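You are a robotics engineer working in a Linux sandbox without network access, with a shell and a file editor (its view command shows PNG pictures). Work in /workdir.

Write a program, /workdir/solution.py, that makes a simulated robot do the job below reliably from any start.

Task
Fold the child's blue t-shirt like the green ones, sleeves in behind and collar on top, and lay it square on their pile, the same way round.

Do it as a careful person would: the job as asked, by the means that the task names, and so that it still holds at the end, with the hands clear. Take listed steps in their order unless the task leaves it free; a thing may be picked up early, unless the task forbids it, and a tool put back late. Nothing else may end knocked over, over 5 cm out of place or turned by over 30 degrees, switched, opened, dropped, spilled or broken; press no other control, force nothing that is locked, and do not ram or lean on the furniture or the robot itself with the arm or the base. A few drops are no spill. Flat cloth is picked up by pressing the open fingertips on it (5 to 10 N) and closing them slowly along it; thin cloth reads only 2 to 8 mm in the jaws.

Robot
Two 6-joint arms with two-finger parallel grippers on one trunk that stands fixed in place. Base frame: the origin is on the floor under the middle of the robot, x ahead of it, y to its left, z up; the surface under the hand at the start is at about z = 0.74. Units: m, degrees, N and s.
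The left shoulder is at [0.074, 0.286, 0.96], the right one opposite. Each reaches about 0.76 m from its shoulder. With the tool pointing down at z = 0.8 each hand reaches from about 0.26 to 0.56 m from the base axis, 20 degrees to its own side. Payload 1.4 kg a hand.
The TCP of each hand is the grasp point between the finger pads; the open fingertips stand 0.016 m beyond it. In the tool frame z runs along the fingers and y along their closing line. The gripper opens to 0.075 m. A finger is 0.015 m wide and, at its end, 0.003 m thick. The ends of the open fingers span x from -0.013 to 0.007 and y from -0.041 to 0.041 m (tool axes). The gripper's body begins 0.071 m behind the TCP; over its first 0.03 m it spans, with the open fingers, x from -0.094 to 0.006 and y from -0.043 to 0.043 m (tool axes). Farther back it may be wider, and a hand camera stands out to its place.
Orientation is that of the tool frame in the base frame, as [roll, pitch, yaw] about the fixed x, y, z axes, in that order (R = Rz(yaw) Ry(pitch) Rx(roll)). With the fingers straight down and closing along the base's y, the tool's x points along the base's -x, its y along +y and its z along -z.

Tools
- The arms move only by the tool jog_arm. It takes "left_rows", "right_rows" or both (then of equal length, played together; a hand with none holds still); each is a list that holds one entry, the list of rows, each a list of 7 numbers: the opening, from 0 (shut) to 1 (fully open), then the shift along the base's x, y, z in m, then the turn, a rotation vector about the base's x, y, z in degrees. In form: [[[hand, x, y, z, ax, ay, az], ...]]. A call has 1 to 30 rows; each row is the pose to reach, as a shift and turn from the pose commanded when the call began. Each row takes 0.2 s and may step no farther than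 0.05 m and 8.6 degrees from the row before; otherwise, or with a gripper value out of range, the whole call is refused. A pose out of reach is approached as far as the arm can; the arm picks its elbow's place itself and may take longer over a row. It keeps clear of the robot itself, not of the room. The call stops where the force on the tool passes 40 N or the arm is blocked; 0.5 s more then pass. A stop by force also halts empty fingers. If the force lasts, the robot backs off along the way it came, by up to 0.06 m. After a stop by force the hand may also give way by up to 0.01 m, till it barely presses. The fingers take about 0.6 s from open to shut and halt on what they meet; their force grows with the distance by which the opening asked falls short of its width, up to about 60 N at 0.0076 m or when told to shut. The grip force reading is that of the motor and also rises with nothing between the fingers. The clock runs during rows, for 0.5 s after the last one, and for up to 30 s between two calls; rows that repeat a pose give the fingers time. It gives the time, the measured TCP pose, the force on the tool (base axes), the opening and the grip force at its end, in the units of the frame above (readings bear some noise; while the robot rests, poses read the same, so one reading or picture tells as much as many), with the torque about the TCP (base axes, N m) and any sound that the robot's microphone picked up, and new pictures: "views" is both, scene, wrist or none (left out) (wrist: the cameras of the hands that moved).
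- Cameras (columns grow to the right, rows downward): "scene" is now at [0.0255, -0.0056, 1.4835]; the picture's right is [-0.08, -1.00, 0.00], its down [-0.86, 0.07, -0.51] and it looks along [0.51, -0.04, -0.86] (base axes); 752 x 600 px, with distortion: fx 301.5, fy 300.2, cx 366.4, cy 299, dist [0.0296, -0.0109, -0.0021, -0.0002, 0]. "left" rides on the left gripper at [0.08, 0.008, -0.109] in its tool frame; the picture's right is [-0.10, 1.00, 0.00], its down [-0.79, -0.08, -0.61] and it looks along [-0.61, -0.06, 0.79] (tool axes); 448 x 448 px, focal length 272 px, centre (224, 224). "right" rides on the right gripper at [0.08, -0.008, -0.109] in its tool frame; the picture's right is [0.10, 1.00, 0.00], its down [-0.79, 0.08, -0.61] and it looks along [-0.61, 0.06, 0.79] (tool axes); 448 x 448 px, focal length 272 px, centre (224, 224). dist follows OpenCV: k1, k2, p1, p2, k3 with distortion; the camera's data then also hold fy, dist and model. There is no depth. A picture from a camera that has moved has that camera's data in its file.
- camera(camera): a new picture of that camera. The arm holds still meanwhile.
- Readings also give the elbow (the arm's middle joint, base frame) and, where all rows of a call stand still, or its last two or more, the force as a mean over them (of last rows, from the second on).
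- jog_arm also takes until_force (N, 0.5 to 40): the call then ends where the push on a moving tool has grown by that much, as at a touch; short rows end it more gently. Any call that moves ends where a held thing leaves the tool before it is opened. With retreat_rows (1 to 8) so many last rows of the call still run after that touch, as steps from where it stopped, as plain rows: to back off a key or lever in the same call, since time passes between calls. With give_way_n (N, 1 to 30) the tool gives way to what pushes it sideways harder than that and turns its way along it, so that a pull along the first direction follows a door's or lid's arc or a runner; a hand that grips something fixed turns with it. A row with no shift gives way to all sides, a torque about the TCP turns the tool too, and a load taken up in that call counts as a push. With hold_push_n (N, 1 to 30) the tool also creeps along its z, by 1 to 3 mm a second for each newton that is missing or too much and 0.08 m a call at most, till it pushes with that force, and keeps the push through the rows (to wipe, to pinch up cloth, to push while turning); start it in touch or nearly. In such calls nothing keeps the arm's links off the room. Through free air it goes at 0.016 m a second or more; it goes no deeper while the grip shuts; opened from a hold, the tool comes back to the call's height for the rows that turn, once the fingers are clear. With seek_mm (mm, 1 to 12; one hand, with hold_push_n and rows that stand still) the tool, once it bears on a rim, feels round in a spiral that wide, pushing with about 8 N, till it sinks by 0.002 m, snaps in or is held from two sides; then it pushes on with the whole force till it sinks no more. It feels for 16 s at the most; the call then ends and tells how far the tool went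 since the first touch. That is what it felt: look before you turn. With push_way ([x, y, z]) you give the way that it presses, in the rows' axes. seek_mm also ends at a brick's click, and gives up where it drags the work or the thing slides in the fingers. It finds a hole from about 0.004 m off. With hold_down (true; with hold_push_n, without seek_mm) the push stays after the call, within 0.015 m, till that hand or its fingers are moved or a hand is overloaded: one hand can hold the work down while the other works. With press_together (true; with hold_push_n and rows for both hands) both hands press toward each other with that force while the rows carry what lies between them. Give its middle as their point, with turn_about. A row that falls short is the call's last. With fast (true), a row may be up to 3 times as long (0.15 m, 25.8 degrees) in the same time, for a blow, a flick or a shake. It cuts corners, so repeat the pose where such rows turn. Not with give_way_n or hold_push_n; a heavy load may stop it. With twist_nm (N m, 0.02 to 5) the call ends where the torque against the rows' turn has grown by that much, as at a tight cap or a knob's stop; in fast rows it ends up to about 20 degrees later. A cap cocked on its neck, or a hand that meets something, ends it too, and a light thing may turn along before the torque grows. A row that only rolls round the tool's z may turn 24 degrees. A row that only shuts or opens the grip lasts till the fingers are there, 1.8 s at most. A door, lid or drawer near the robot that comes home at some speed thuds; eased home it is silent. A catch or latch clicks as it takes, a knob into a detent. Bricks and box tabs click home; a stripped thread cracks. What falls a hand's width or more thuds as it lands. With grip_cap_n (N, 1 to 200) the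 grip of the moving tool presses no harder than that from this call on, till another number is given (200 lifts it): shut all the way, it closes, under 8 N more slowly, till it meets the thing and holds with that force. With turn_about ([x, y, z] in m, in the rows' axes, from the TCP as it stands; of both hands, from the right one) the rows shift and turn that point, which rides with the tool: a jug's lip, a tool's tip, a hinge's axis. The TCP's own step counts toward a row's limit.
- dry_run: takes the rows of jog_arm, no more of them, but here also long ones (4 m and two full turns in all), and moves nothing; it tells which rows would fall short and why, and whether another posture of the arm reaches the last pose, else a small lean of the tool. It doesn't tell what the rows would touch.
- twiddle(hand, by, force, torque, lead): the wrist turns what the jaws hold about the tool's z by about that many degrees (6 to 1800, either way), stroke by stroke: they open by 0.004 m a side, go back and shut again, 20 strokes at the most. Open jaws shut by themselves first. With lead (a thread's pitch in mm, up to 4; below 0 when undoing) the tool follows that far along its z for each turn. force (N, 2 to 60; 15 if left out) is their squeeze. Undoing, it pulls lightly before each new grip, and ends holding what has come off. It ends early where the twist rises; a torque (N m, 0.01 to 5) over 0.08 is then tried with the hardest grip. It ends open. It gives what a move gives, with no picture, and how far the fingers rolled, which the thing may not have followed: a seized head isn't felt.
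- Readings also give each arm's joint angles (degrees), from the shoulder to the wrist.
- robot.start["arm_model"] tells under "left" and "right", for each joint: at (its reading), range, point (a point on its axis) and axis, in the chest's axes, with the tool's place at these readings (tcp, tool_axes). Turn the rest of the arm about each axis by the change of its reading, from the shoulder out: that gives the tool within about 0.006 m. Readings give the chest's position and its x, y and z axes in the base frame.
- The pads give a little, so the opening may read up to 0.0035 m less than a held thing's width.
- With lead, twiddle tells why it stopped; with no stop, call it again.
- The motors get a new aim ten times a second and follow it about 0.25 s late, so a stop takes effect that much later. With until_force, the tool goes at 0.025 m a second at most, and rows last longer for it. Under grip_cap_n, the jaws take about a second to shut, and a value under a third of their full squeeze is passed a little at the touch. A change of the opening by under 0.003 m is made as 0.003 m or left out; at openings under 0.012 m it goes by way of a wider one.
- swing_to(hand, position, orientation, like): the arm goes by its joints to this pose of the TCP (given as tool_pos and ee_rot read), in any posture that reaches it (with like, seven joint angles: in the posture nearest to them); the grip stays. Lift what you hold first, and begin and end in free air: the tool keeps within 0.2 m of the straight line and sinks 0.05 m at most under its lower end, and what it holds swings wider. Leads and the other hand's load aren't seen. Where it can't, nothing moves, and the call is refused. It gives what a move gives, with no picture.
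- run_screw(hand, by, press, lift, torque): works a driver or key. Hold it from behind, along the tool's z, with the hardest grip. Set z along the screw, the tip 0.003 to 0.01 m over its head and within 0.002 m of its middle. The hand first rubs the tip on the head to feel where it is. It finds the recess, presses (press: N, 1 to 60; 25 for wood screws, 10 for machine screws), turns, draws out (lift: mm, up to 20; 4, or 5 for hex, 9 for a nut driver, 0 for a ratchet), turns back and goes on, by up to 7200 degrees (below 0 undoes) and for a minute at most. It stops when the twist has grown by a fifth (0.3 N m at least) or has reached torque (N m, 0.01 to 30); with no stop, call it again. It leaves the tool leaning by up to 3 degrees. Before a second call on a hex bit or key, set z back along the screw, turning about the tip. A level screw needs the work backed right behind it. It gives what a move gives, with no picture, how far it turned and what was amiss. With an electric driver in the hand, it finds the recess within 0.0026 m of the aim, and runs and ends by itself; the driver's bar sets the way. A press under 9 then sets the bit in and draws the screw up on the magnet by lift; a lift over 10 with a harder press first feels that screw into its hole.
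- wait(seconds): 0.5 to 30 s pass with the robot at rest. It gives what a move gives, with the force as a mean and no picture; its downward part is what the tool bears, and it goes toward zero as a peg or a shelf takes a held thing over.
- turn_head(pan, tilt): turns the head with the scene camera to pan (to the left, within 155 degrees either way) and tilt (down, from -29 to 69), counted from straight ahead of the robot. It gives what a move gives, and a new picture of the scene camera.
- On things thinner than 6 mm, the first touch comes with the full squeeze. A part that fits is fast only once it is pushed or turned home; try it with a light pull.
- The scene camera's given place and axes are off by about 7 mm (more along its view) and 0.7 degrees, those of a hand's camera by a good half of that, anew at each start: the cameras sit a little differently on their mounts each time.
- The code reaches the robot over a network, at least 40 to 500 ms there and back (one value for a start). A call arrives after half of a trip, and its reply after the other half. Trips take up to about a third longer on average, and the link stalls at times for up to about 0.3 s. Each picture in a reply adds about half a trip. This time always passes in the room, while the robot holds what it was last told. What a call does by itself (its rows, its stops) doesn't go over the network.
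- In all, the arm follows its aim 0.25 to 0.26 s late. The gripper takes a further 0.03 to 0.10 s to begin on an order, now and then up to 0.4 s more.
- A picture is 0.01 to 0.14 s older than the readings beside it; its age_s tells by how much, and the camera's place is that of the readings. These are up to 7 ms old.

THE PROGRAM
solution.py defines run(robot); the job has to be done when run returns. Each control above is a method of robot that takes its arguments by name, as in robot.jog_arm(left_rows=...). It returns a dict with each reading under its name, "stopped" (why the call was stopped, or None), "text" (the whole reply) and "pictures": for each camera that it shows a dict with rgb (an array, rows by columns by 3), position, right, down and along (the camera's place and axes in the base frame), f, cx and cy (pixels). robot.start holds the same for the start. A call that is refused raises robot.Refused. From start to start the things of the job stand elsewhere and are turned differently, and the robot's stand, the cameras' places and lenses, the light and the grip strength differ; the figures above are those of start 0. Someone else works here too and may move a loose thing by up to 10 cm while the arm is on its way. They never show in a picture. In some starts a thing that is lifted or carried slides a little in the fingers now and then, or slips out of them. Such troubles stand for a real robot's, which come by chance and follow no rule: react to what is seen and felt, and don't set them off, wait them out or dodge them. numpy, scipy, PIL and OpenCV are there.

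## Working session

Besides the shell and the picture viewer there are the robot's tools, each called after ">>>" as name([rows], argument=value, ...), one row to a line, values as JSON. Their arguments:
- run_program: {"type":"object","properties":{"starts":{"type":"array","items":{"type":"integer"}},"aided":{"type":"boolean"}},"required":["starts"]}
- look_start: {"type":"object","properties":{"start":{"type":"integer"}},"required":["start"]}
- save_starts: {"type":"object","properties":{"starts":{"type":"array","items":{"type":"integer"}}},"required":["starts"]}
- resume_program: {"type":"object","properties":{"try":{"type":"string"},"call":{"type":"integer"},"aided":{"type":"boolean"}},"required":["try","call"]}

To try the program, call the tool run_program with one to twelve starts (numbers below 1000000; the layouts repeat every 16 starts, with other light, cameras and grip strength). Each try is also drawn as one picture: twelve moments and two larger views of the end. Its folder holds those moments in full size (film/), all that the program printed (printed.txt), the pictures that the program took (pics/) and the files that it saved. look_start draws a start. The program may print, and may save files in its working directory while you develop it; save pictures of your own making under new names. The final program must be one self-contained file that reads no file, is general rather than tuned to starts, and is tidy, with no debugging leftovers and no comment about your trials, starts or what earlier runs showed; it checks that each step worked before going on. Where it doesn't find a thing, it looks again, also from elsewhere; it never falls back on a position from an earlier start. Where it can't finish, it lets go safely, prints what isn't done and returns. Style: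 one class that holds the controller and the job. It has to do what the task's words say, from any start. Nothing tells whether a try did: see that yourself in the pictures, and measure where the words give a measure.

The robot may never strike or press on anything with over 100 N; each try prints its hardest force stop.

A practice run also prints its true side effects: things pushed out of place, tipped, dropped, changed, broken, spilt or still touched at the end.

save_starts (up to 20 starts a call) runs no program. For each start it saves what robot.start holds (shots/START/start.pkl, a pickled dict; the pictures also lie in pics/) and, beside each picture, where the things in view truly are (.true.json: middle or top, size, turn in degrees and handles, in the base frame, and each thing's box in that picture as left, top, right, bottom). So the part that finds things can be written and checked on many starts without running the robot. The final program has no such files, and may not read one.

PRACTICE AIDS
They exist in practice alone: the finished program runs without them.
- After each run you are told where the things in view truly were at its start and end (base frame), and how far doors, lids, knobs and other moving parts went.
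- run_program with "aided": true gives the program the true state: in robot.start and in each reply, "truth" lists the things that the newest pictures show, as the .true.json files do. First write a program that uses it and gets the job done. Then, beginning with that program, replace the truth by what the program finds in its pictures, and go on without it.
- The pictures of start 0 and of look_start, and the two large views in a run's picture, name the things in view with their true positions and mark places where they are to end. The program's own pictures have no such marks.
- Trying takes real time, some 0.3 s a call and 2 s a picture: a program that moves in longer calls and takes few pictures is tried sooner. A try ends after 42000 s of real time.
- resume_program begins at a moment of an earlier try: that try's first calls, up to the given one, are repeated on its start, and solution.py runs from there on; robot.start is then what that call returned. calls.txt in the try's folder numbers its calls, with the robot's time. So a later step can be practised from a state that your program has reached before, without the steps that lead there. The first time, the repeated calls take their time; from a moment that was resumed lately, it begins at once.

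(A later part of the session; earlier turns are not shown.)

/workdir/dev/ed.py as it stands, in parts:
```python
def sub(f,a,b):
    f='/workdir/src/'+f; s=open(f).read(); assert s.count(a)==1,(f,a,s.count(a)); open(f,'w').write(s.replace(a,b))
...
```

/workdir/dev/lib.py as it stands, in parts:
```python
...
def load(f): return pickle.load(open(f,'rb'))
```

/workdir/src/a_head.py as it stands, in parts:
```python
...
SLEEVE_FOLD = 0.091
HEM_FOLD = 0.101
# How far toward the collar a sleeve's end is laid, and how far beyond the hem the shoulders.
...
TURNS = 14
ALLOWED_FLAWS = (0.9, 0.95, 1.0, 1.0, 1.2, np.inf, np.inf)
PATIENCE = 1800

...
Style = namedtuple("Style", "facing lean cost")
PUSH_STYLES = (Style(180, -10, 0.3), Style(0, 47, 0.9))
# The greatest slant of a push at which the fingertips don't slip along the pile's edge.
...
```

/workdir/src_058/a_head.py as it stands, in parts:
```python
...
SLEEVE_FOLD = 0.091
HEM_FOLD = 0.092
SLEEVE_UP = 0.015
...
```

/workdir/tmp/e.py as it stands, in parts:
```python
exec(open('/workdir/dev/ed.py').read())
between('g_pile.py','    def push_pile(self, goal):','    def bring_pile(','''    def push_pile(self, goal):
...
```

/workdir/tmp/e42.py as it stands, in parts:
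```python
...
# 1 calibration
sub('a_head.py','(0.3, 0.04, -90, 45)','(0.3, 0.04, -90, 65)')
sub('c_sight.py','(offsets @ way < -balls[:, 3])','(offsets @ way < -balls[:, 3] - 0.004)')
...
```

```bash
cd /workdir; cat src/g_pile.py src/h_job.py src/z_run.py; cat dev/hdr.py dev/y1.py dev/mk2.py dev/ed.py
```

```text
    # ---------------------------------------------------------------- the pile

    def sight_pile(self, expected, loaded=False):
        """Looks for the pile. An arm that hides a part of it is swung away for a second picture, which fills the gap."""
        before = self.cam
        self.survey()
        place = expected or self.find_pile(self.cam)
        for hand in HANDS:
            if place and place.centre[0] < 0.32 and SIDE[hand] * place.centre[1] > 0.42:
                tip = at(ARM_BASE[hand] + 0.62 * unit(-35 * SIDE[hand]), 0.98)
                self.move({hand: [(tip, tool(-35 * SIDE[hand], 50))]})
                cloth = (self.green(self.cam) | self.blue(self.cam))[..., None]
                self.cam = dict(self.cam, rgb=np.where(cloth, self.cam["rgb"], self.look()["rgb"]))
                self.rest(hand)
        if loaded:
            expected = self.followed(before, expected)
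        return self.find_pile(self.cam, expected) or expected

    def followed(self, before, expected):
        """Where the loaded pile has gone since an earlier picture, to judge by the shirt that rides on it."""
        def patch(cam, place):
            return self.blue({"rgb": self.top_view(cam, *place, FOLDED + 0.06, PILE_TOP + 0.018, 0.004)})

        def mismatch(place):
            return np.mean(patch(self.cam, place) ^ known) + abs(place.heading - expected.heading) / 3000

        if (outline := self.outline(self.cam, PILE_TOP + 0.018)) is None:
            return expected
        known, best = patch(before, self.pile), Place(self.resample(outline, 100).mean(axis=0), expected.heading)
        for shift, twists in ((0.015, range(-90, 91, 10)), (0.008, (-5, 0, 5)), (0.004, (-3, 0, 3)), (0.002, (-1, 0, 1))):
            best = min((Place(best.centre + [x, y], best.heading + twist)
                        for x, y in itertools.product((-shift, 0, shift), repeat=2) for twist in twists), key=mismatch)
        return best

    def watch_pile(self, loaded=False):
        """Finds the pile. Where someone else has moved it, its home moves along."""
        found = self.sight_pile(self.pile, loaded)
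        shift, twist = found.centre - self.pile.centre, wrap(found.heading - self.pile.heading)
        if norm(shift) > 0.03:
            self.home = Place(self.home.centre + shift, self.home.heading + twist)
        self.pile = found

    def covers_pile(self, points, margin=0.0):
        """Which points lie over the pile."""
        return (np.abs((points - self.pile.centre) @ axes(self.pile.heading)) < FOLDED / 2 + margin).all(axis=-1)

    def route(self, goal, outline):
        """Places, a short step apart, that take the pile to the goal: on the table, in reach and clear of the outline.

        The pile turns only while it slides, so a turn on the spot becomes a small detour.
        """
        start = np.r_[self.pile.centre, self.pile.heading]
        end = np.r_[goal.centre, start[2] + wrap(goal.heading - start[2])]
        least = min(0.006 * abs(end[2] - start[2]), 0.2)
        span = max(norm(end[:2] - start[:2]), least, 0.01)
        bends = (start + end) / 2 + self.random.uniform(-1, 1, (1500, 1, 3)) * [0.5, 0.5, 80] * span
        bends[0] = (start + end) / 2
        share = np.linspace(0, 1, math.ceil(span / 0.08) + 1)[1:, None]
        paths = np.concatenate([start + (bends - start) * share, bends + (end - bends) * share], axis=1)
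        centres = paths[..., :2]
        reach = np.minimum(*(norm(centres - ARM_BASE[hand]) for hand in HANDS))
        trouble = np.maximum.reduce([min(0.1, self.room(goal.centre)) - self.room(centres), reach - 0.63, 0.24 - reach])
        if outline is not None:
            local = (self.resample(outline, 60) - centres[:, :, None]) @ [1, 1j] * np.exp(-1j * np.radians(paths[..., 2:]))
            gaps = np.maximum(np.abs(local.real) - FOLDED[0] / 2, np.abs(local.imag) - FOLDED[1] / 2)
            trouble = np.maximum(trouble, 0.3 * (0.04 - gaps.min(axis=2)))
        legs = np.array([bends[:, 0] - start, end - bends[:, 0]])
        length = norm(legs * [1, 1, 0.002]).sum(axis=0) + 2 * np.maximum(least - norm(legs[..., :2]).sum(axis=0), 0)
        return [Place(p[:2], p[2]) for p in paths[np.argmin(length + 30 * np.maximum(trouble, 0).sum(axis=1))]]

    def sliding_way(self, hand, stages, spot, twist):
        """Poses of a hand that presses on a spot of the pile and leads it through the stages, as far as it can."""
        way, spot = [], (spot - self.pile.centre) @ axes(self.pile.heading)
        for before, (centre, heading) in zip(stages[:1] + stages, stages):
            lead = 0.02 * (centre - before.centre) / max(norm(centre - before.centre), 0.01)
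            place = at(centre + axes(heading) @ spot + lead, PILE_TOP)
            heading += twist + np.clip(heading - stages[0].heading, -7, 7)
            frame = self.leant(hand, place, tool(heading), 4, heading)
            hand_low = (HAND_BALLS[2:, :3] - FINGERTIP) @ frame[2] - HAND_BALLS[2:, 3]
            if self.slack(hand, place, frame) < 1 or hand_low.min() < 0 or self.clearance({hand: (place, frame)}) < 0:
                break
            way.append((self.pressed(hand, place, 10), frame))
        return way

    def slide_pile(self, goal):
        """Slides the bare pile under the open fingertips as far as one hand can; gives where it should be.

        A firm press near its middle, one finger behind the other, keeps the shirts from shifting on each other.
        """
        stages, options = [self.pile] + self.route(goal, self.outline(self.cam)), []
        for hand, twist, nearer in itertools.product(HANDS, range(-180, 180, 15), (0, 0.02, 0.04)):
            spot = self.pile.centre - nearer * unit(self.azimuth(hand, self.pile.centre))
            if len(way := self.sliding_way(hand, stages, spot, twist)) > 1:
                awkward = np.mean([abs(wrap(bearing(b[1][:, 1]) - bearing(b[0] - a[0]), 180))
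                                   + 0.5 * abs(self.joints(hand, *b)[0][5]) for a, b in zip(way, way[1:])])
                options.append((awkward / 200 + 20 * nearer - 2 * len(way) / len(stages), hand, spot, way))
        if not options:
            return None
        _, hand, spot, way = min(options, key=lambda option: option[0])
        top, frame, (end, last) = at(spot, PILE_TOP), way[0][1], way[-1]
        if not self.move({hand: self.way_to(hand, top, frame, 1.0)}) or self.has_moved(self.green):
            return None
        self.move({hand: [(self.pressed(hand, top, 0), frame, None, 2), (*way[0], None, 4)] + way[1:]
                   + [(end, last, None, 2), (at(end, top[2] + 0.04), last)]}, 0.018)
        return stages[len(way) - 1]

    @staticmethod
    def plan_push(start, goal, style):
        """The push in that style which takes the pile nearest to the goal."""
        shift, wanted = goal.centre - start.centre, wrap(goal.heading - start.heading)
        face = round(wrap(bearing(shift) - start.heading - wanted / 2) / 90)
        slant, length = wrap(bearing(shift) - start.heading - 90 * face), max(norm(shift), 0.001)
        twist = np.clip(np.clip(0.8 * wanted, 2 * (slant - SLANT), 2 * (slant + SLANT)), wanted - 14, wanted + 14)
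        twist = np.clip(twist, -230 * length, 230 * length)
        depth, span, lever = FOLDED[face % 2] / 2, FOLDED[1 - face % 2] / 2 - 0.05, 0.012 * math.radians(twist) / length
        aside = np.clip(-depth * math.tan(math.radians(np.clip(slant - twist / 2, -SLANT, SLANT))) - lever, -span, span)
        way = start.heading + 90 * face - math.degrees(math.atan((aside + lever) / depth))
        arc = shift @ unit(way + twist / 2) / np.sinc(twist / 360)
        return Push([Place(start.centre + arc * share * np.sinc(twist * share / 360) * unit(way + twist * share / 2),
                           start.heading + twist * share) for share in np.linspace(0, 1, 7)], face % 4, aside, style)

    def pushing_way(self, places, face, aside, style):
        """A hand, its way there and its poses with the open fingertips at the lowest shirt's edge; or None."""
        z = TABLE + 0.012 + 0.002 * min(len(self.jammed), 3)
        for hand in HANDS:
            poses = []
            for (centre, heading), back in zip(places[:1] + places + places[-1:], [0.035] + [0] * len(places) + [0.03]):
                inward = heading + 90 * face
                tip = at(centre + axes(inward) @ [-FOLDED[face % 2] / 2 - 0.005 - back, aside], z)
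                frame = self.leant(hand, tip, tool(inward + style.facing, style.lean), 2, inward + style.facing)
                if self.slack(hand, tip, frame) < 0 or frame[:2, 2] @ unit(inward) < (-0.3 if style.facing else 0.5):
                    break
                poses.append((tip, frame))
            else:
                over = self.way_to(hand, poses[0][0] + 0.05 * UP, poses[0][1], 1.0)
                if self.fits(self.rows({hand: over + poses})):
                    return hand, over, poses
        return None

    def choose_push(self, goal):
        """The first of one or two pushes that take the loaded pile to the goal, or None."""
        def cost(pushes):
            end = pushes[-1].places[-1]
            rooms = [self.room(place.centre) for push in pushes for place in push.places]
            return (max(norm(end.centre - goal.centre) / 0.015, abs(wrap(end.heading - goal.heading)) / 15, 1)
                    + 50 * max(min(rooms[0], 0.13) - min(rooms), 0)
                    + sum(push.style.cost + self.jammed.count(push.face)
                          + 2 * norm(push.places[-1].centre - push.places[0].centre) for push in pushes))

        plans = [[self.plan_push(self.pile, goal, style)] for style in PUSH_STYLES]
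        for first, second in list(itertools.product(PUSH_STYLES, repeat=2)) * 1000:
            x, y, twist = self.random.uniform(-1, 1, 3) * [0.25, 0.25, 70]
            push = self.plan_push(self.pile, Place((self.pile.centre + goal.centre) / 2 + [x, y], self.pile.heading + twist), first)
            if norm(push.places[-1].centre - self.pile.centre) > 0.025:
                plans.append([push, self.plan_push(push.places[-1], goal, second)])
        refused = []
        for push, *later in sorted(plans, key=cost)[:800]:
            if refused.count((push.face, push.style)) > 8 or not all(self.pushing_way(*p) for p in [push] + later):
                continue
            hand, over, poses = self.pushing_way(*push)
            if self.is_free({hand: over + poses}):
                return push
            refused.append((push.face, push.style))
        return None

    def push_pile(self, goal):
        """Pushes the loaded pile toward the goal; gives where it should be.

        Friction holds the hand up while the arm reaches out, so its height is set right after each stretch.
        """
        if not (push := self.choose_push(goal)):
            return None
        hand, over, (*poses, (end, _)) = self.pushing_way(*push)
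        if not self.move({hand: over}) or self.has_moved(self.blue):
            return None
        lift, reached = 0.002, self.pile
        for place, a, b in zip(push.places, poses, poses[1:]):
            outward = self.joints(hand, *b)[0][1] > self.joints(hand, *a)[0][1]
            lift = np.clip(lift, -0.01 if outward else 0, 0.004)
            if not self.move({hand: [(tip + lift * UP, frame) for tip, frame in (a, b)]}, until_force=30):
                self.jammed.append(push.face)
                break
            lift, reached = lift + end[2] - self.tip(hand)[2], place
        end, frame = self.aim[hand][0] + end - poses[-1][0], self.aim[hand][1]
        self.move({hand: [(end + 0.02 * UP, frame), (end + 0.1 * UP, frame)]}, 0.025)
        return reached

    def bring_pile(self, goal, miss):
        """Moves the pile toward goal() till miss() is under 1, looking after each move; tells whether it came near."""
        self.watch_pile()
        for _ in range(8):
            if miss() < 1:
                break
            loaded = self.is_loaded(self.cam, self.pile)
            if expected := self.push_pile(goal()) if loaded else self.slide_pile(goal()):
                self.pile = self.sight_pile(expected, loaded)
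            else:
                self.watch_pile(loaded)
        return miss() < 1.6

    def park_pile(self):
        """Takes the pile out of the room that the shirt needs."""
        side = np.sign(self.origin[1] if abs(self.origin[1]) > 0.05 else self.pile.centre[1])

        def miss():
            along, across = (self.pile.centre - self.origin) @ axes(self.heading)
            half = np.abs(axes(self.pile.heading - self.heading)) @ FOLDED / 2
            return min(0.28 + half[1] - side * across, 0.13 + along + half[0]) / 0.02

        def goal():
            centre = self.spot((self.pile.centre - self.origin) @ unit(self.heading), 0.39 * side)
            room = self.room(centre)
            return Place(centre + unit(self.heading) * np.clip(2 * (np.clip(room, 0.13, 0.55) - room), -0.4, 0.15),
                         self.heading)

        return self.bring_pile(goal, miss)

    def fetch_pile(self, packet, length):
        """Slides the pile to just in front of the folded shirt, the same way round."""
        goal = Place(packet.centre - unit(packet.heading) * (length / 2 + FOLDED[0] / 2 + 0.04), packet.heading)

        def miss():
            ahead, aside = (self.pile.centre - goal.centre) @ axes(goal.heading)
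            return max(ahead / 0.012, -ahead / 0.025, abs(aside) / 0.03, abs(wrap(self.pile.heading - goal.heading)) / 10)

        return self.room(goal.centre) > 0.03 and self.bring_pile(lambda: goal, miss)

    def return_pile(self):
        """Brings the pile back to where it lay at first."""
        return self.bring_pile(lambda: self.home, lambda: max(norm(self.pile.centre - self.home.centre) / 0.025,
                                                              abs(wrap(self.pile.heading - self.home.heading)) / 19))

    def draw_on(self, outline, packet, miss):
        """Takes the folded shirt by the corners of its fold and draws it over the pile; tells whether it held."""
        along, across = axes(packet.heading).T
        start, width = self.near_edge(outline, packet.heading, 1, 0.008 + 0.005 * miss)
        poses, gap = self.corner_poses(start, packet.heading, width - 0.04, 90), width - 0.036
        ahead, heading = unit(self.pile.heading), self.pile.heading
        end = self.pile.centre + axes(heading) @ ((start - packet.centre) @ axes(packet.heading) + [0.01, 0])
        way = self.chain([self.facing(middle, z, heading, gap, 90) for middle, z, heading in (
            (start, TABLE + 0.03, packet.heading), (start - 0.04 * along, PILE_TOP + 0.075, packet.heading),
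            (end + 0.17 * ahead, PILE_TOP + 0.135, heading), (end + 0.11 * ahead, PILE_TOP + 0.13, heading),
            (end + 0.05 * ahead, PILE_TOP + 0.09, heading), (end + 0.003 * ahead, PILE_TOP + 0.035, heading),
            (end, PILE_TOP + 0.012, heading))])
        if not (self.pinch(poses, 0.7, 4) and self.carry(way, 0.027)):
            return self.put_down()
        self.let_go({hand: 0.02 * SIDE[hand] * across - 0.005 * ahead for hand in HANDS}, 0.45)
        return True

    def stack(self, heading):
        """Gets the folded shirt onto the pile; tells whether it was drawn on."""
        for miss in range(3):
            if (outline := self.survey(TABLE + 0.012)) is None or self.covers_pile(outline, -0.02).any():
                return False
            packet, size = self.measure(outline, heading)
            if size.max() > 0.28 or abs(packet.heading - self.heading) > 22 or not self.fetch_pile(packet, size[0]):
                return False
            if (outline := self.survey(TABLE + 0.012)) is None:
                return False
            seen = self.measure(outline, heading)[0]
            drawn = norm(seen.centre - packet.centre) < 0.015 and self.draw_on(outline, seen, miss)
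            self.survey()
            if drawn:
                found = self.find_pile(self.cam, self.pile)
                if found and norm(found.centre - self.pile.centre) > 0.015:
                    self.pile = found
                return True
        return False

    def misplacement(self):
        """Under 1 if the shirt lies square on the pile, edge over edge."""
        outlines = [self.outline(self.cam, PILE_TOP + z) for z in (0.006, 0.02)]
        if outlines[0] is None:
            return np.inf
        local = (np.array(outlines) - self.pile.centre) @ axes(self.pile.heading)
        edges = np.c_[local.max(axis=1), -local.min(axis=1)].min(axis=0) - np.tile(FOLDED / 2, 2)
        askew = abs(self.measure(outlines[0], self.pile.heading)[0].heading - self.pile.heading)
        return max(edges.max() / 0.017, -edges.min() / 0.027, askew / 8)

    # ---------------------------------------------------------------- the job

    def look_around(self):
        """Turns the head till the shirt and the pile are well in view; tells whether they are."""
        self.rest(*HANDS)
        for pan, tilt in VIEWS:
            self.reading = self.robot.turn_head(pan=pan, tilt=tilt)
            if self.survey() is not None and (pile := self.home or self.find_pile(self.cam)):
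                aside = bearing(pile.centre)
                if abs(aside - pan) > 55:
                    self.reading = self.robot.turn_head(pan=aside - math.copysign(55, aside - pan), tilt=tilt)
                    self.survey()
                return True
        return False

    def prepare(self):
        """Finds the shirt, the pile and the table; tells whether all are there."""
        if not self.look_around():
            return False
        self.calibrate()
        self.home = self.pile = self.sight_pile(None)
        if (outline := self.survey()) is None or not self.pile:
            return False
        self.table = self.find_table(self.cam, outline.mean(axis=0))
        self.choose_workplace()
        return True

    def spread(self):
        """Hangs and lays the shirt till it lies flat, back up and collar near; gives outline, neck and heading.

        After the hands have changed over, a sleeve that doesn't show in full lies under the shirt and would stick out.
        """
        before, state, refused = None, None, 0
        for turns_left in range(TURNS, -1, -1):
            self.park_pile()
            if (outline := self.survey()) is None:
                break
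            if state == "laid" and not self.shows_print(self.cam):
                neck, heading, flaw = self.fit_flat(outline, before == "turned")
                if flaw < 1 + 0.15 * refused:
                    return outline, neck, heading
                refused += 1
            if turns_left:
                before, state = state, self.turn_over(outline, state)
        return None

    def attempt(self, allowed):
        """Spreads, folds and stacks the shirt, as long as its flaw is allowed; gives that flaw, or None if it broke off."""
        if not (flat := self.spread()) or (heading := self.fold(*flat)) is None:
            return None
        outline = self.survey(TABLE + 0.018)
        if outline is None or self.flaw(outline, heading, TABLE) > 1.25 * allowed or not self.stack(heading):
            return None
        if (outline := self.outline(self.cam, PILE_TOP + 0.012)) is None:
            return None
        flaw = max(self.misplacement(), self.flaw(outline, self.pile.heading, PILE_TOP))
        if flaw <= allowed:
            self.return_pile()
            flaw = max(flaw, 0.5 * self.misplacement())
        return flaw if flaw <= allowed else None

    def work(self):
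        """Does the job; gives what is left undone."""
        if not self.prepare():
            return ["the blue shirt, the green pile or their table was not found"]
        undone = ["the shirt does not lie folded on the pile"]
        for allowed in ALLOWED_FLAWS:
            last = self.reading["t"] > PATIENCE
            if (flaw := self.attempt(np.inf if last else allowed)) is not None:
                undone = [] if flaw <= 1 else ["the shirt does not lie neat and square on the pile"]
            if flaw is not None or last or not self.look_around():
                break
        return undone + ([] if self.return_pile() else ["the pile is not back in its place"])

    def run(self):
        """Does the job, ends with the hands empty and clear, and prints what isn't done."""
        try:
            undone = self.work()
        except self.robot.Refused as refusal:
            undone = [f"the job was broken off, as the robot refused a call: {refusal}"]
            self.aim = {hand: self.pose(hand) for hand in HANDS}
            self.put_down()
        self.rest(*HANDS)
        for line in undone:
            print("Not done:", line)


def run(robot):
    ShirtFolder(robot).run()
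import traceback
class J(ShirtFolder):
    def plan_hold(j,O,a,b):
        r=super().plan_hold(O,a,b); K=getattr(j.robot,'K',np.zeros((5,3))); print('   plan',a[0],b[0],bool(r),[int(np.argmin(norm(K[:,:2]-c[0]))) for c in (a,b)],[round(float(norm(K[:,:2]-c[0]).min()),3) for c in (a,b)]); return r
    def calibrate(j):
        super().calibrate(); print('CAL',j.camera_error*1000,j.joint_error)
    def show_hand(j,h):
        r=super().show_hand(h); j.__dict__.setdefault('background',{})[h]=r; return r
    def choose_workplace(j):
        super().choose_workplace(); print('TABLE',j.table,j.origin,j.heading)
        for h,r in j.background.items(): print('RES',h,np.array([norm(project(j.cam,t+f@pt)-px) for po,pt,px in r for t,f in[j.converted(h,po,1)]]).round(1))
def logged(name,args=False):
    f=getattr(ShirtFolder,name)
    def g(j,*a):
        r=f(j,*a); print(name.upper(),[x for x in a if not callable(x) and (not isinstance(x,np.ndarray) or x.size<4)] if args else '',r if not isinstance(r,np.ndarray) else r.shape); return r
    setattr(J,name,g)
for n in('turn_over','fit_flat','fold_sides','fold_collar','flaw','misplacement','attempt','stack','draw_on','fetch_pile','return_pile','sight_pile','drag_in'): logged(n)
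for n in('fold_over','push_pile','slide_pile'): logged(n,True)
class Late(Exception): pass
_park=J.park_pile
def park(j):
    if j.reading['t']>560: raise Late()
    return _park(j)
J.park_pile=park
ALLOWED_FLAWS=(1.7,)*5
def run(robot):
    j=begin(robot,J)
    try: j.run(); print('END',j.pile,j.home); j.misplacement(); snap(j,'end')
    except Late: print('LATE')
    except Exception: print(traceback.format_exc())
"""mk2.py EXPERIMENT [TRY CALL]: builds solution.py from src + devtools + experiment"""
import sys,glob,pickle,os,numpy as np
src=''.join(open(f).read() for f in sorted(glob.glob('/workdir/src/[a-y]_*.py'))); head=''
if len(sys.argv)>2:
    tr,call=sys.argv[2:4]; D=f'/workdir/runs/{tr}/'
    t=[float(l.split()[1]) for l in open(D+'calls.txt') if l.split()[0]==call][0]
    if os.path.exists(D+'state.pkl'):
        S=[]; f=open(D+'state.pkl','rb')
        while f.peek(1): S.append(pickle.load(f))
        ts=max(s[0] for s in S if s[0]<=t+0.06); d=[s for s in S if s[0]==ts][-1][1]
    else:
        st=min((eval(l) for l in open(D+'state.txt')),key=lambda s:abs(s['t']-t)); ts=st['t']
        d=dict(aim={h:tuple(map(np.array,v)) for h,v in st['cmd'].items()},opening=st['open'],camera_error=np.array(st['fix']),tip_offset={h:np.array(v) for h,v in st['off'].items()})
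    print('resume',t,ts); head=f'STATE={pickle.dumps(d).hex()!r}\n'
open('/workdir/solution.py','w').write(head+src+open('/workdir/dev/devtools.py').read()+open('/workdir/dev/'+sys.argv[1]).read())
def sub(f,a,b):
    f='/workdir/src/'+f; s=open(f).read(); assert s.count(a)==1,(f,a,s.count(a)); open(f,'w').write(s.replace(a,b))
def between(f,a,b,new):
    f='/workdir/src/'+f; s=open(f).read(); i=s.index(a); k=s.index(b,i) if b else len(s); open(f,'w').write(s[:i]+new+s[k:])
```

```bash
cd /workdir; cat dev/devtools.py dev/lib.py dev/brief.sh dev/follow.py dev/pushes.py dev/end.py dev/persp.py; ls runs | tr '\n' ' '; df -h /workdir | tail -1
```

```text
import time, pickle, sys
np.set_printoptions(precision=3,suppress=True,linewidth=160)
def print(*a,**k):
    with open('log.txt','a') as f: f.write(re.sub(r'np.float64\((-?\d+\.\d{1,3})\d*\)',r'\1',' '.join(map(str,a))).replace('array','')+'\n')
class Tap:
    """logs calls, keeps pictures and state"""
    def __init__(s,robot): s.r=robot; s.start=robot.start; s.Refused=robot.Refused; s.n=0; s.t0=time.time(); s.job=None; s.tag=''
    def who(s):
        f=sys._getframe(2); names=[]
        while f and len(names)<2:
            if f.f_code.co_name not in('move','carry','survey','<dictcomp>','look','photo'): names.append(f.f_code.co_name)
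            f=f.f_back
        return names
    def jog_arm(s,**k):
        rep=s.r.jog_arm(**k); j=s.job; j.reading=rep
        o=f"{'<'.join(s.who())} t={rep['t']:.1f} w={time.time()-s.t0:.0f}"+(f" STOP={rep['stopped']}" if rep['stopped'] else '')
        for h in HANDS:
            if h+'_rows' in k: o+=f" |{h[0]} {j.tip(h)} e{np.round(1000*(j.tip(h)-j.aim[h][0])).astype(int)} F{np.round(rep[h+'_force']).astype(int)} w{rep[h+'_gripper_width']*1000:.1f}"
        print(o)
        for l in rep['text'].split('\n'):
            if not l.startswith(('t:','left_','right_','chest','head pan','left joints','right joints','truth','stopped')): print('     >',l[:200])
        s.dump(rep['t']); return rep
    def dump(s,t):
        d={k:(tuple(v) if isinstance(v,Place) else v) for k,v in vars(s.job).items() if k not in('robot','reading','cam','background') and not callable(v)}
        with open('state.pkl','ab') as f: pickle.dump((t,d),f)
    def camera(s,camera):
        rep=s.r.camera(camera=camera); j=s.job; s.n+=1; c=rep['pictures'][camera]
        if s.who()[0] in('show_hand',): return rep
        if s.who()[0]=='has_moved' and not j.__dict__.get('keep'): return rep
        if camera=='scene' and hasattr(j,'corrected'): c=j.corrected(c,j.camera_error)
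        tr=rep.get('truth',[]); tr=tr['things'] if isinstance(tr,dict) else tr
        pickle.dump(dict(c,truth=tr,tips={h:j.tip(h) for h in HANDS},Rs={h:j.pose(h)[1] for h in HANDS},open=dict(j.opening),table=j.table,pile=j.pile and tuple(j.pile),origin=j.origin),open(f'p{s.n:03d}_{camera}_{s.tag or s.who()[0]}.pkl','wb')); s.tag=''
        s.truth=tr
        for t in tr:
            if 'blue' in t['name']: s.K=np.array(t['own_corners']+[t['neck']]); s.blue=t; print(f'   pic{s.n} truth',s.K.tolist(),t['lies_open'],t['top_z'],[(u['centre'][:2],u['yaw']+90) for u in sorted([u for u in tr if 'green' in u['name']],key=lambda u:-u['centre'][2])])
        s.dump(j.reading['t']); return rep
    def dry_run(s,**k):
        try: rep=s.r.dry_run(**k)
        except s.Refused as e: print('     dry refused',e); raise
        if 'every row' not in rep['text']: print('     dry',rep['text'][:130])
        return rep
    def __getattr__(s,k): return getattr(s.r,k)
def begin(robot,cls):
    tap=Tap(robot); j=tap.job=cls(tap)
    if 'STATE' in globals(): vars(j).update(pickle.loads(bytes.fromhex(STATE)))
    for k in('pile','home'):
        if getattr(j,k): setattr(j,k,Place(*getattr(j,k)[:2]))
    return j
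def snap(j,tag,cam='scene'):
    j.robot.tag=tag; c=j.robot.camera(cam)['pictures'][cam]
    return j.corrected(c,j.camera_error) if cam=='scene' else c
def check(j,ways,tag=''):
    rows=j.rows(ways); print('   check',tag,len(rows),'clear',round(min(j.clearance(r) for r in rows),3),'slack',[round(min(j.slack(h,*r[h][:2]) for r in rows)) for h in ways])
import sys,glob,pickle,numpy as np,cv2
sys.path.insert(0,'/workdir/dev'); import viz
exec(''.join(open(f).read() for f in sorted(glob.glob('/workdir/src/[a-y]_*.py'))))
np.set_printoptions(precision=3,suppress=True,linewidth=160)
class R_: start=pickle.load(open('/workdir/shots/0/start.pkl','rb'))
j=ShirtFolder(R_)
import __main__; __main__.Pile=namedtuple("Pile","centre heading length width"); __main__.Place=Place
def load(f): return pickle.load(open(f,'rb'))
for d in /workdir/runs/$1_*; do echo == ${d##*/}; grep -E '^(VARIANT|TURN_OVER|FIT_FLAT|FOLD_SIDES|FOLD_COLLAR|FLAW|MISPL|ATTEMPT|STACK|FETCH|RETURN|DRAW|DRAG|LATE|END|Trace|Not done|.*Error)' $d/log.txt | sed -E 's/np.float(64|32)//g; s/array//g; s/([0-9]\.[0-9]{2})[0-9]+/\1/g; s/TURN_OVER +None/./; s/TURN_OVER +//; s/FIT_FLAT.*, \(?([0-9.]+)\)?\)/[\1]/; s/MISPLACEMENT/MIS/; s/  +/ /g' | tr '\n' ' ' | cut -c1-1500; echo; done
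import sys,glob,re,ast,time; exec(open('/workdir/dev/lib.py').read())
exec(open('/workdir/dev/pushes.py').read().split('for run in')[0].split('\n',2)[2])
for run in sys.argv[1:]:
  for d in sorted(glob.glob(f'/workdir/runs/{run}_*')):
    pics=[]; pend=None; cur=None
    for l in open(d+'/log.txt'):
        if m:=re.match(r'\s+pic(\d+) truth (\[\[.*?\]\]) \S+ \S+ (.*)',l): pics.append((int(m[1]),np.array(ast.literal_eval(m[2])),ast.literal_eval(m[3])))
        elif l.startswith('STACK'): cur=None
        elif l.startswith('PUSH_PILE') and len(place(l))==2: pend=(place(l)[1],len(pics))
        elif l.startswith('SIGHT_PILE'):
            def cam(a,b):
                C=[load(f) for n,_,_ in pics[a:b] for f in glob.glob(f'{d}/p{n:03d}_*')]
                if not C: return None
                c=C[0]
                for e in C[1:]: c=dict(c,rgb=np.where((j.green(c)|j.blue(c))[...,None],c['rgb'],e['rgb']))
                return c
            if pend:
                exp,k=pend; pend=None
                if cur is None: cur=(Place(*seen),cam(k-1,k)); K0=pics[k-1][1]; P0=seen
                j.pile,before=cur; j.cam=cam(k,len(pics))
                if before is None or j.cam is None: continue
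                t=time.time(); f=j.followed(before,Place(*exp)); g=j.find_pile(j.cam,f) or f; t=time.time()-t
                r,tt,res=rigid(K0,pics[-1][1]); e=r*complex(*P0[0])+tt; h=P0[1]+np.degrees(np.angle(r)); G=pics[-1][2]
                E=lambda p,e,h: np.round([(p[0][0]-e.real)*1e3,(p[0][1]-e.imag)*1e3,wrap(p[1]-h)]).astype(int)
                print(d[-12:],pics[-1][0],np.round([e.real,e.imag],2),'exp',E(exp,e,h),'old',E(place(l)[0],e,h),'follow',E(f,e,h),'green',E(g,e,h),'res',round(res*1e3),'| vs green truth',[E(p,complex(*G[0][0]),G[0][1]) for p in(f,g)] if G else '',round(t,1))
                cur=(g,j.cam)
            seen=place(l)[0] if place(l) else None
"""true motion of the loaded pile per push, from the blue truth"""
import sys,glob,re,ast; exec(open('/workdir/dev/lib.py').read())
def rigid(A,B):
    a,b=A[:,:2]@[1,1j],B[:,:2]@[1,1j]; r=((b-b.mean())*(a-a.mean()).conj()).sum(); r/=abs(r); return r,b.mean()-r*a.mean(),np.abs(b-b.mean()-r*(a-a.mean())).max()
def place(l):
    m=re.findall(r'centre=\(\[\s*(\S+?)\s*,\s*(\S+?)\s*\]\), heading=(\S+?)\)',l); return [(np.array([float(a),float(b)]),float(c)) for a,b,c in m]
for run in sys.argv[1:]:
  for d in sorted(glob.glob(f'/workdir/runs/{run}_*')):
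    L=open(d+'/log.txt').read().split('\n'); K=None; pend=None; tips=[]; G=None
    for l in L:
        if m:=re.match(r'\s+pic(\d+) truth (\[\[.*?\]\]) \S+ \S+ (.*)',l):
            K1=np.array(ast.literal_eval(m[2])); G1=ast.literal_eval(m[3])
            if pend is not None and 'K' not in pend: pend['K']=(K,K1,G,G1,m[1])
            K,G=K1,G1
        elif l.startswith('push_pile<'):
            m=re.search(r'\|(\w) \[(.*?)\].*F\[(.*?)\]',l); tips.append((m[1],np.array(m[2].split(),float),'STOP' in l))
        elif l.startswith('PUSH_PILE'):
            P=place(l)
            if len(P)==2: pend=dict(exp=P[1],tips=tips[-3:],start=seen)
            tips=[]
        elif l.startswith('SIGHT_PILE'):
            seen=place(l)[0]
            if pend and 'K' in pend:
                K0,K1,G0,G1,n=pend['K']; r,t,res=rigid(K0,K1); s,h=pend['start']; tw=np.degrees(np.angle(r))
                if G1: e=complex(*G1[0][0]); h1=G1[0][1]; s0=(e-t)/r; h0=h1-tw
                elif G0: s0=complex(*G0[0][0]); h0=G0[0][1]; e=r*s0+t; h1=h0+tw
                else: s0=complex(*s); h0=h; e=r*s0+t; h1=h+tw
                print(d[-12:],n,'T' if G0 or G1 else '?','start err',np.round([(s[0]-s0.real)*1e3,(s[1]-s0.imag)*1e3,wrap(h-h0)]).astype(int),'| plan',np.round([*(pend['exp'][0]-s)*1e3,wrap(pend['exp'][1]-h)]).astype(int),'true',np.round([(e-s0).real*1e3,(e-s0).imag*1e3,tw]).astype(int),'| seen err',np.round([(seen[0][0]-e.real)*1e3,(seen[0][1]-e.imag)*1e3,wrap(seen[1]-h1)]).astype(int),'res',round(res*1e3),pend['tips'][1][0],'STOP'*any(t[2] for t in pend['tips']))
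                pend=None
"""end.py RUN: the true end states"""
import sys,glob; exec(open('/workdir/dev/lib.py').read())
for d in sorted(glob.glob(f'/workdir/runs/{sys.argv[1]}_*')):
    F=sorted(glob.glob(d+'/p*scene*.pkl'))
    if not F: continue
    c0,c=load(F[0]),load(F[-1])
    G0=[t for t in c0['truth'] if 'green' in t['name']]; G=[t for t in c['truth'] if 'green' in t['name']]; B=[t for t in c['truth'] if 'blue' in t['name']]
    if not G or not B: print(d[-7:],'no truth'); continue
    B=B[0]; g=G[0]; A=axes(g['yaw']+90); loc=lambda P:np.round((np.array(P)[...,:2]-g['centre'][:2])@A*1000).astype(int).tolist()
    print(d[-7:],'corners',sorted(loc(B['corners'])),'neck',loc(B['neck']),'ctr',loc(B['centre']),'top',B['top_z'],B['lies_open'],'| greens',[(round(float(norm(np.array(a['centre'][:2])-b['centre'][:2]))*1000),wrap(a['yaw']-b['yaw'])) for a,b in zip(G,G0)],'low',loc(G[-1]['centre']),G[-1]['yaw']-g['yaw'])
"""how the apparent edges of a rigid packet change with the view"""
import sys,glob,re,ast; exec(open('/workdir/dev/lib.py').read())
def rigid(A,B):
    a,b=A[:,:2]@[1,1j],B[:,:2]@[1,1j]; r=((b-b.mean())*(a-a.mean()).conj()).sum(); r/=abs(r); return r,b.mean()-r*a.mean(),np.abs(b-b.mean()-r*(a-a.mean())).max()
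D=[]
for run in sys.argv[1:]:
  for d in sorted(glob.glob(f'/workdir/runs/{run}_*')):
    K0=None
    for l in open(d+'/log.txt'):
        if m:=re.match(r'\s+pic(\d+)',l): n=int(m[1])
        if m:=re.match(r'SIGHT_PILE.*centre=\(\[\s*(\S+?)\s*,\s*(\S+?)\s*\]\), heading=(\S+?)\)',l): P=(np.array([float(m[1]),float(m[2])]),float(m[3]))
        if l.startswith('STACK  True'):
            rows=[]; K0=None; lastc=None
            for f in sorted(glob.glob(f'{d}/p*pkl')):
                if int(f.split('/')[-1][1:4])<n: continue
                c=load(f); K=viz.keys(c)
                if not len(K): continue
                if K0 is None: K0=K
                r,t,res=rigid(K0,K)
                if res>0.005: break
                e=r*complex(*P[0])+t; ctr=np.array([e.real,e.imag]); h=P[1]+np.degrees(np.angle(r))
                if ctr[0]<0.33 and ctr[1]<-0.4 or lastc is not None and norm(ctr-lastc)<0.02: continue
                lastc=ctr; E=[]
                for z in(PILE_TOP+0.012,PILE_TOP+0.013):
                    L=(j.outline(c,z)-ctr)@axes(h); E.append(np.r_[L.max(0),-L.min(0)]-np.tile(FOLDED/2,2))
                rows.append((E[0]*1000,(E[0]-E[1])*1000))
            if len(rows)>1:
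                D.append(np.array(rows)); print(d[-12:])
                for e,t in rows: print('   ',e.round(),t.round(2),(e[:2]+e[2:]).round())
for name,ks in(('collar',[0]),('fold',[2]),('sides',[1,3])):
    X=[];Y=[]
    for R in D:
        for k in ks:
            x=np.c_[np.maximum(R[:,1,k],0),np.minimum(R[:,1,k],0)]; X.append(x-x.mean(0)); Y.append(R[:,0,k]-R[:,0,k].mean())
    X=np.concatenate(X);Y=np.concatenate(Y); s=np.linalg.lstsq(X,Y)[0]; print(name,'z far,near over PILE_TOP',s+12,'res',(Y-X@s).std(),Y.std())
003_start9 004_start1 004_start12 004_start13 004_start2 004_start3 004_start5 005_start0 005_start10 005_start13 005_start14 005_start3 005_start9 006_start0 006_start13 006_start14 006_start6 006_start7 006_start9 007_start0 007_start10 007_start11 007_start12 007_start14 007_start2 007_start3 007_start4 007_start6 007_start7 007_start8 007_start9 008_start0 008_start9 009_start7 010_start7 011_start7 012_start7 013_start7 014_start7 015_start7 016_start7 017_start7 018_start7 019_start7 020_start7 021_start7 022_start7 023_start7 024_start7 025_start7 026_start7 027_start7 028_start7 029_start7 030_start7 031_start7 032_start7 033_start16 033_start18 033_start19 033_start20 033_start22 033_start23 033_start24 033_start25 033_start26 033_start27 033_start28 033_start29 034_start32 034_start34 034_start35 034_start38 034_start39 034_start40 034_start41 034_start43 034_start44 034_start45 034_start46 034_start47 035_start48 035_start50 035_start51 035_start52 035_start54 035_start55 035_start56 035_start57 035_start58 035_start59 035_start60 035_start61 036_start57 037_start51 037_start54 037_start57 037_start58 037_start59 037_start60 038_start57 038_start60 039_start48 039_start49 039_start50 039_start51 039_start52 039_start53 039_start54 039_start55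 039_start57 039_start58 039_start59 039_start60 040_start64 040_start65 040_start66 040_start67 040_start68 040_start69 040_start71 040_start73 040_start74 040_start75 040_start76 040_start78 041_start9 042_start80 042_start81 042_start82 042_start83 042_start84 042_start85 042_start86 042_start88 042_start89 042_start93 042_start94 042_start95 043_start17 043_start21 043_start28 043_start81 043_start83 043_start85 043_start93 043_start94 044_start73 044_start82 044_start94 045_start21 045_start81 045_start94 046_start101 046_start103 046_start106 046_start107 046_start108 046_start109 046_start113 046_start117 046_start96 046_start97 046_start98 046_start99 047_start108 048_start108 049_start108 050_start108 051_start101 051_start103 051_start107 051_start109 051_start113 051_start89 051_start96 051_start99 052_start118 052_start121 052_start123 052_start124 052_start125 052_start126 052_start127 052_start129 052_start131 052_start133 052_start145 052_start149 053_start118 053_start121 053_start124 053_start83 054_start150 054_start151 054_start153 054_start156 054_start157 054_start160 054_start161 054_start163 054_start164 054_start165 054_start177 054_start181 055_start163 056_start163 057_start163 058_start200 058_start202 058_start204 058_start205 058_start208 058_start209 058_start211 058_start212 058_start213 058_start214 058_start225 058_start229 059_start220 059_start221 059_start227 059_start230 059_start241 059_start245 059_start257 059_start261 059_start273 059_start277 059_start289 059_start293 /dev/vda        252G  5.1G   77G   7% /
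```

```bash
cd /workdir; cp -r src src_059; cat > /tmp/e1.py <<'EOF'
exec(open('/workdir/dev/ed.py').read())
sub('a_head.py','HEM_FOLD = 0.101','HEM_FOLD = 0.092')
sub('a_head.py','Style(0, 47, 0.9)','Style(0, 37, 0.9)')
sub('a_head.py','ALLOWED_FLAWS = (0.9, 0.95, 1.0, 1.0, 1.2, np.inf, np.inf)','ALLOWED_FLAWS = (0.95, 0.95, 1.0, 1.0, 1.2, np.inf, np.inf)')
sub('a_head.py','PATIENCE = 1800','PATIENCE = 2400')
EOF
python /tmp/e1.py; python dev/follow.py 059 2>&1 | cut -c1-200
```

```text
059_start220 63 [ 0.44 -0.18] exp [-8 -4  0] old [7 2 0] follow [1 4 0] green [7 3 0] res 1 | vs green truth  0.2
059_start220 65 [ 0.46 -0.21] exp [7 4 4] old [ 6 -2 -1] follow [6 1 1] green [ 6 -1 -1] res 1 | vs green truth  0.2
059_start220 67 [ 0.48 -0.27] exp [1 3 0] old [ 7 -2 -2] follow [ 7 -3 -1] green [ 7 -2 -2] res 1 | vs green truth  0.2
059_start220 69 [ 0.5  -0.39] exp [28 -6  6] old [ 2 -3 -2] follow [ 1 -6 -1] green [ 2 -3 -2] res 1 | vs green truth [array([ 3, -7,  0]), array([ 4, -4, -1])] 0.1
059_start220 71 [ 0.46 -0.51] exp [12 -8 -1] old [ 3 -3 -2] follow [ 2 -3 -2] green [ 3 -3 -2] res 1 | vs green truth [array([ 4, -4, -1]), array([ 5, -4, -1])] 0.2
059_start220 73 [ 0.52 -0.43] exp [ 0  6 -1] old [ 1  1 -2] follow [-3 -3 -3] green [ 1  1 -2] res 3 | vs green truth [array([ 0, -3, -1]), array([ 4,  1, -1])] 0.2
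059_start221 68 [ 0.46 -0.15] exp [ 6  1 -2] old [5 6 0] follow [5 5 0] green [5 5 0] res 1 | vs green truth  0.1
059_start221 70 [ 0.52 -0.23] exp [26 10  6] old [ 5 -1 -1] follow [3 4 1] green [ 5  0 -1] res 1 | vs green truth  0.1
059_start227 58 [ 0.41 -0.08] exp [ 8  2 -4] old [ 6 -7  0] follow [-1  2  1] green [ 6 -7  0] res 0 | vs green truth  0.2
059_start227 60 [ 0.5  -0.32] exp [20 -5 -4] old [  2 -11  -4] follow [  0 -11  -1] green [  2 -11  -4] res 0 | vs green truth [array([-3, -5,  4]), array([-1, -5,  1])] 0.2
059_start227 62 [ 0.52 -0.37] exp [ 3 -3 -4] old [  3 -10  -4] follow [  3 -11  -3] green [  3 -10  -4] res 0 | vs green truth [array([ 0, -5,  1]), array([-1, -4,  1])] 0.1
059_start227 64 [ 0.51 -0.32] exp [ 3 -4 -5] old [  1 -15  -1] follow [  0 -13  -4] green [  1 -15  -1] res 1 | vs green truth [array([-3, -5,  1]), array([-2, -7,  5])] 0.2
059_start230 63 [ 0.43 -0.31] exp [28 16  1] old [7 3 0] follow [6 2 1] green [7 3 0] res 1 | vs green truth [array([12,  1,  2]), array([13,  2,  2])] 0.2
059_start230 65 [ 0.49 -0.47] exp [ 9 10 -3] old [ 9 10  4] follow [8 5 0] green [ 9 10  4] res 1 | vs green truth [array([14,  1,  2]), array([15,  6,  6])] 0.2
059_start230 67 [ 0.49 -0.43] exp [11 23  2] old [9 2 5] follow [7 9 4] green [9 2 5] res 1 | vs green truth [array([12,  4,  6]), array([13, -3,  6])] 0.2
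059_start230 69 [ 0.49 -0.42] exp [ 9 20  2] old [8 2 5] follow [9 1 4] green [8 2 5] res 1 | vs green truth [array([14, -3,  6]), array([13, -2,  7])] 0.1
059_start230 71 [ 0.49 -0.42] exp [ 9 19  2] old [8 1 6] follow [8 2 5] green [8 2 6] res 1 | vs green truth [array([12, -2,  6]), array([12, -3,  6])] 0.2
059_start241 76 [ 0.34 -0.34] exp [-10   2  -4] old [-115  -18   -4] follow [-1 -1  1] green [-116  -18   -4] res 0 | vs green truth [array([11, -2,  3]), array([-103,  -19,   -1])] 0.2
059_start241 79 [ 0.36 -0.63] exp [-203   71  -50] old [ 3 34 -3] follow [-40 -16  13] green [ 4 34 -3] res 1 | vs green truth  0.2
059_start241 82 [ 0.11 -0.61] exp [  1  19 -12] old [16 24  5] follow [19 28 -3] green [16 23  5] res 1 | vs green truth  0.2
059_start241 85 [ 0.08 -0.61] exp [ 2 22 -5] old [16 20  5] follow [17 23  5] green [16 20  5] res 1 | vs green truth  0.2
059_start241 88 [ 0.07 -0.6 ] exp [ 2 20 -3] old [15 17  6] follow [17 19  4] green [15 17  6] res 1 | vs green truth  0.2
059_start241 91 [ 0.05 -0.6 ] exp [-5 15 -3] old [11  3 13] follow [15 16  6] green [11  4 13] res 1 | vs green truth  0.2
059_start241 94 [ 0.03 -0.6 ] exp [-1  3 10] old [13  4 15] follow [12  2 13] green [13  4 15] res 1 | vs green truth  0.2
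059_start241 97 [ 0.07 -0.6 ] exp [10  5 -7] old [11  7 12] follow [14  6 15] green [11  8 11] res 1 | vs green truth  0.2
059_start241 102 [ 0.04 -0.6 ] exp [ 5  6 10] old [13  8 14] follow [12  6 12] green [14  9 14] res 1 | vs green truth  0.2
059_start241 105 [ 0.02 -0.6 ] exp [ 6  8 12] old [ 24  43 -91] follow [13  7 14] green [ 24  43 -91] res 1 | vs green truth  0.2
059_start241 108 [ 0.24 -0.62] exp [-25  45 -84] old [ -7   2 -92] follow [  5  42 -95] green [ -6   2 -92] res 1 | vs green truth  0.2
059_start241 111 [ 0.13 -0.64] exp [ 18  14 -88] old [ -4  -6 -97] follow [ -2  -3 -93] green [ -4  -6 -97] res 1 | vs green truth  0.2
059_start241 114 [ 0.17 -0.62] exp [  -9  -13 -102] old [  0 -10 -99] follow [ -1  -9 -98] green [ -1 -10 -99] res 1 | vs green truth  0.2
059_start241 117 [ 0.17 -0.62] exp [-12   9 -93] old [  0 -10 -99] follow [  0 -11 -99] green [ -1 -10 -99] res 1 | vs green truth  0.2
059_start241 120 [ 0.17 -0.62] exp [-12   9 -93] old [  1  -9 -98] follow [  0 -11 -99] green [  1  -8 -98] res 1 | vs green truth  0.1
059_start241 123 [ 0.17 -0.62] exp [-11  10 -91] old [  0 -11 -99] follow [  2  -9 -97] green [  0 -10 -99] res 1 | vs green truth  0.2
059_start245 67 [0.54 0.25] exp [-10  -1   4] old [0 5 4] follow [2 3 0] green [0 5 4] res 0 | vs green truth  0.2
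059_start245 69 [ 0.67 -0.03] exp [ -3 -17  -1] old [16 10  1] follow [-3 12  4] green [16 10  1] res 1 | vs green truth  0.2
059_start257 77 [ 0.5 -0.7] exp [ 2 14  3] old [-3 51  4] follow [1 9 0] green [-3 51  4] res 1 | vs green truth [array([17,  3,  2]), array([13, 45,  6])] 0.2
059_start257 79 [ 0.52 -0.75] exp [-21  41   1] old [-7 49  4] follow [-7 49  3] green [-7 50  4] res 1 | vs green truth [array([10, 46,  5]), array([10, 47,  6])] 0.2
059_start261 73 [0.54 0.26] exp [ 1 -1 10] old [ 5  6 -1] follow [-1  2  1] green [ 4  6 -1] res 1 | vs green truth  0.2
059_start261 75 [0.53 0.24] exp [ 6 -1  1] old [ 3  4 -1] follow [ 3  6 -1] green [ 3  4 -1] res 1 | vs green truth  0.2
059_start261 77 [0.53 0.2 ] exp [7 1 1] old [1 2 2] follow [ 3  6 -1] green [2 2 2] res 1 | vs green truth  0.2
059_start261 79 [ 0.68 -0.03] exp [-13 -19  -5] old [12  6 -2] follow [-7  7  3] green [12  5 -2] res 1 | vs green truth  0.2
059_start273 76 [ 0.34 -0.4 ] exp [-5 15 -8] old [2 5 2] follow [-3  2  1] green [2 5 2] res 1 | vs green truth [array([ 9, -5, -1]), array([14, -2,  0])] 0.1
059_start273 79 [ 0.2  -0.57] exp [ 20 -15  20] old [18 10 -1] follow [ 2  9 -1] green [18  9 -1] res 2 | vs green truth  0.2
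059_start273 82 [ 0.23 -0.57] exp [20 13 -2] old [16 11 -3] follow [18 12 -1] green [16 11 -3] res 1 | vs green truth  0.2
059_start273 85 [ 0.13 -0.62] exp [18  5  5] old [12 10 -4] follow [16 13 -3] green [12 10 -4] res 1 | vs green truth  0.2
059_start277 74 [0.58 0.23] exp [-14  -7   4] old [-1  6  5] follow [-2  5 -1] green [-1  6  5] res 1 | vs green truth  0.2
059_start277 76 [0.57 0.2 ] exp [ 2 -7  6] old [-2  1  7] follow [-1  5  6] green [-2  2  7] res 0 | vs green truth  0.2
059_start277 78 [ 0.69 -0.02] exp [ -6 -25   0] old [21  0  2] follow [-2  2  9] green [21  0  2] res 1 | vs green truth  0.2
059_start289 80 [ 0.34 -0.36] exp [-17   4  -5] old [3 2 2] follow [-2 -1 -1] green [3 2 2] res 1 | vs green truth [array([14, -4,  1]), array([19, -1,  4])] 0.2
059_start289 83 [ 0.17 -0.55] exp [  8 -48  32] old [15  9 -5] follow [ 2  6 -3] green [15  9 -5] res 1 | vs green truth  0.2
059_start289 86 [ 0.25 -0.55] exp [13 15 -9] old [ 8 12 -4] follow [10 15 -4] green [ 8 12 -4] res 1 | vs green truth  0.2
059_start289 89 [ 0.18 -0.6 ] exp [-2  9  0] old [-2  2 -5] follow [ 6 13  0] green [-2  2 -5] res 1 | vs green truth  0.2
059_start289 92 [ 0.14 -0.62] exp [5 6 5] old [ 3  7 -5] follow [-2  5 -6] green [ 2  7 -5] res 1 | vs green truth  0.2
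059_start289 95 [ 0.16 -0.62] exp [14 11 -3] old [ 2  6 -4] follow [ 2  7 -4] green [ 2  6 -4] res 1 | vs green truth  0.2
059_start293 97 [0.36 0.19] exp [6 0 5] old [ 0 -4  1] follow [-1  0  1] green [ 0 -3  1] res 1 | vs green truth [array([ 2,  5, -4]), array([ 3,  1, -4])] 0.2
059_start293 99 [0.35 0.25] exp [-2  1  0] old [ 1 -4  3] follow [ 0 -2  1] green [ 2 -4  3] res 0 | vs green truth [array([ 1,  3, -3]), array([ 2,  1, -2])] 0.2
059_start293 101 [ 0.67 -0.06] exp [-1  2  3] old [12  6  5] follow [4 1 6] green [11  6  5] res 1 | vs green truth  0.2
```

```bash
cd /workdir; cat > /tmp/v.py <<'EOF'
exec(open('/workdir/dev/lib.py').read())
ims=[]
for pat in ('059_start241/p104*','059_start241/p105*','059_start273/p084*','059_start273/p085*'):
    c=load(glob.glob('/workdir/runs/'+pat)[0]); ims.append(cv2.resize(c['rgb'][250:550,450:750],None,fx=2,fy=2))
cv2.imwrite('/workdir/tmp/r.png',np.vstack([np.hstack(ims[:2]),np.hstack(ims[2:])])[...,::-1])
EOF
python /tmp/v.py
```

```text
(no output)
```

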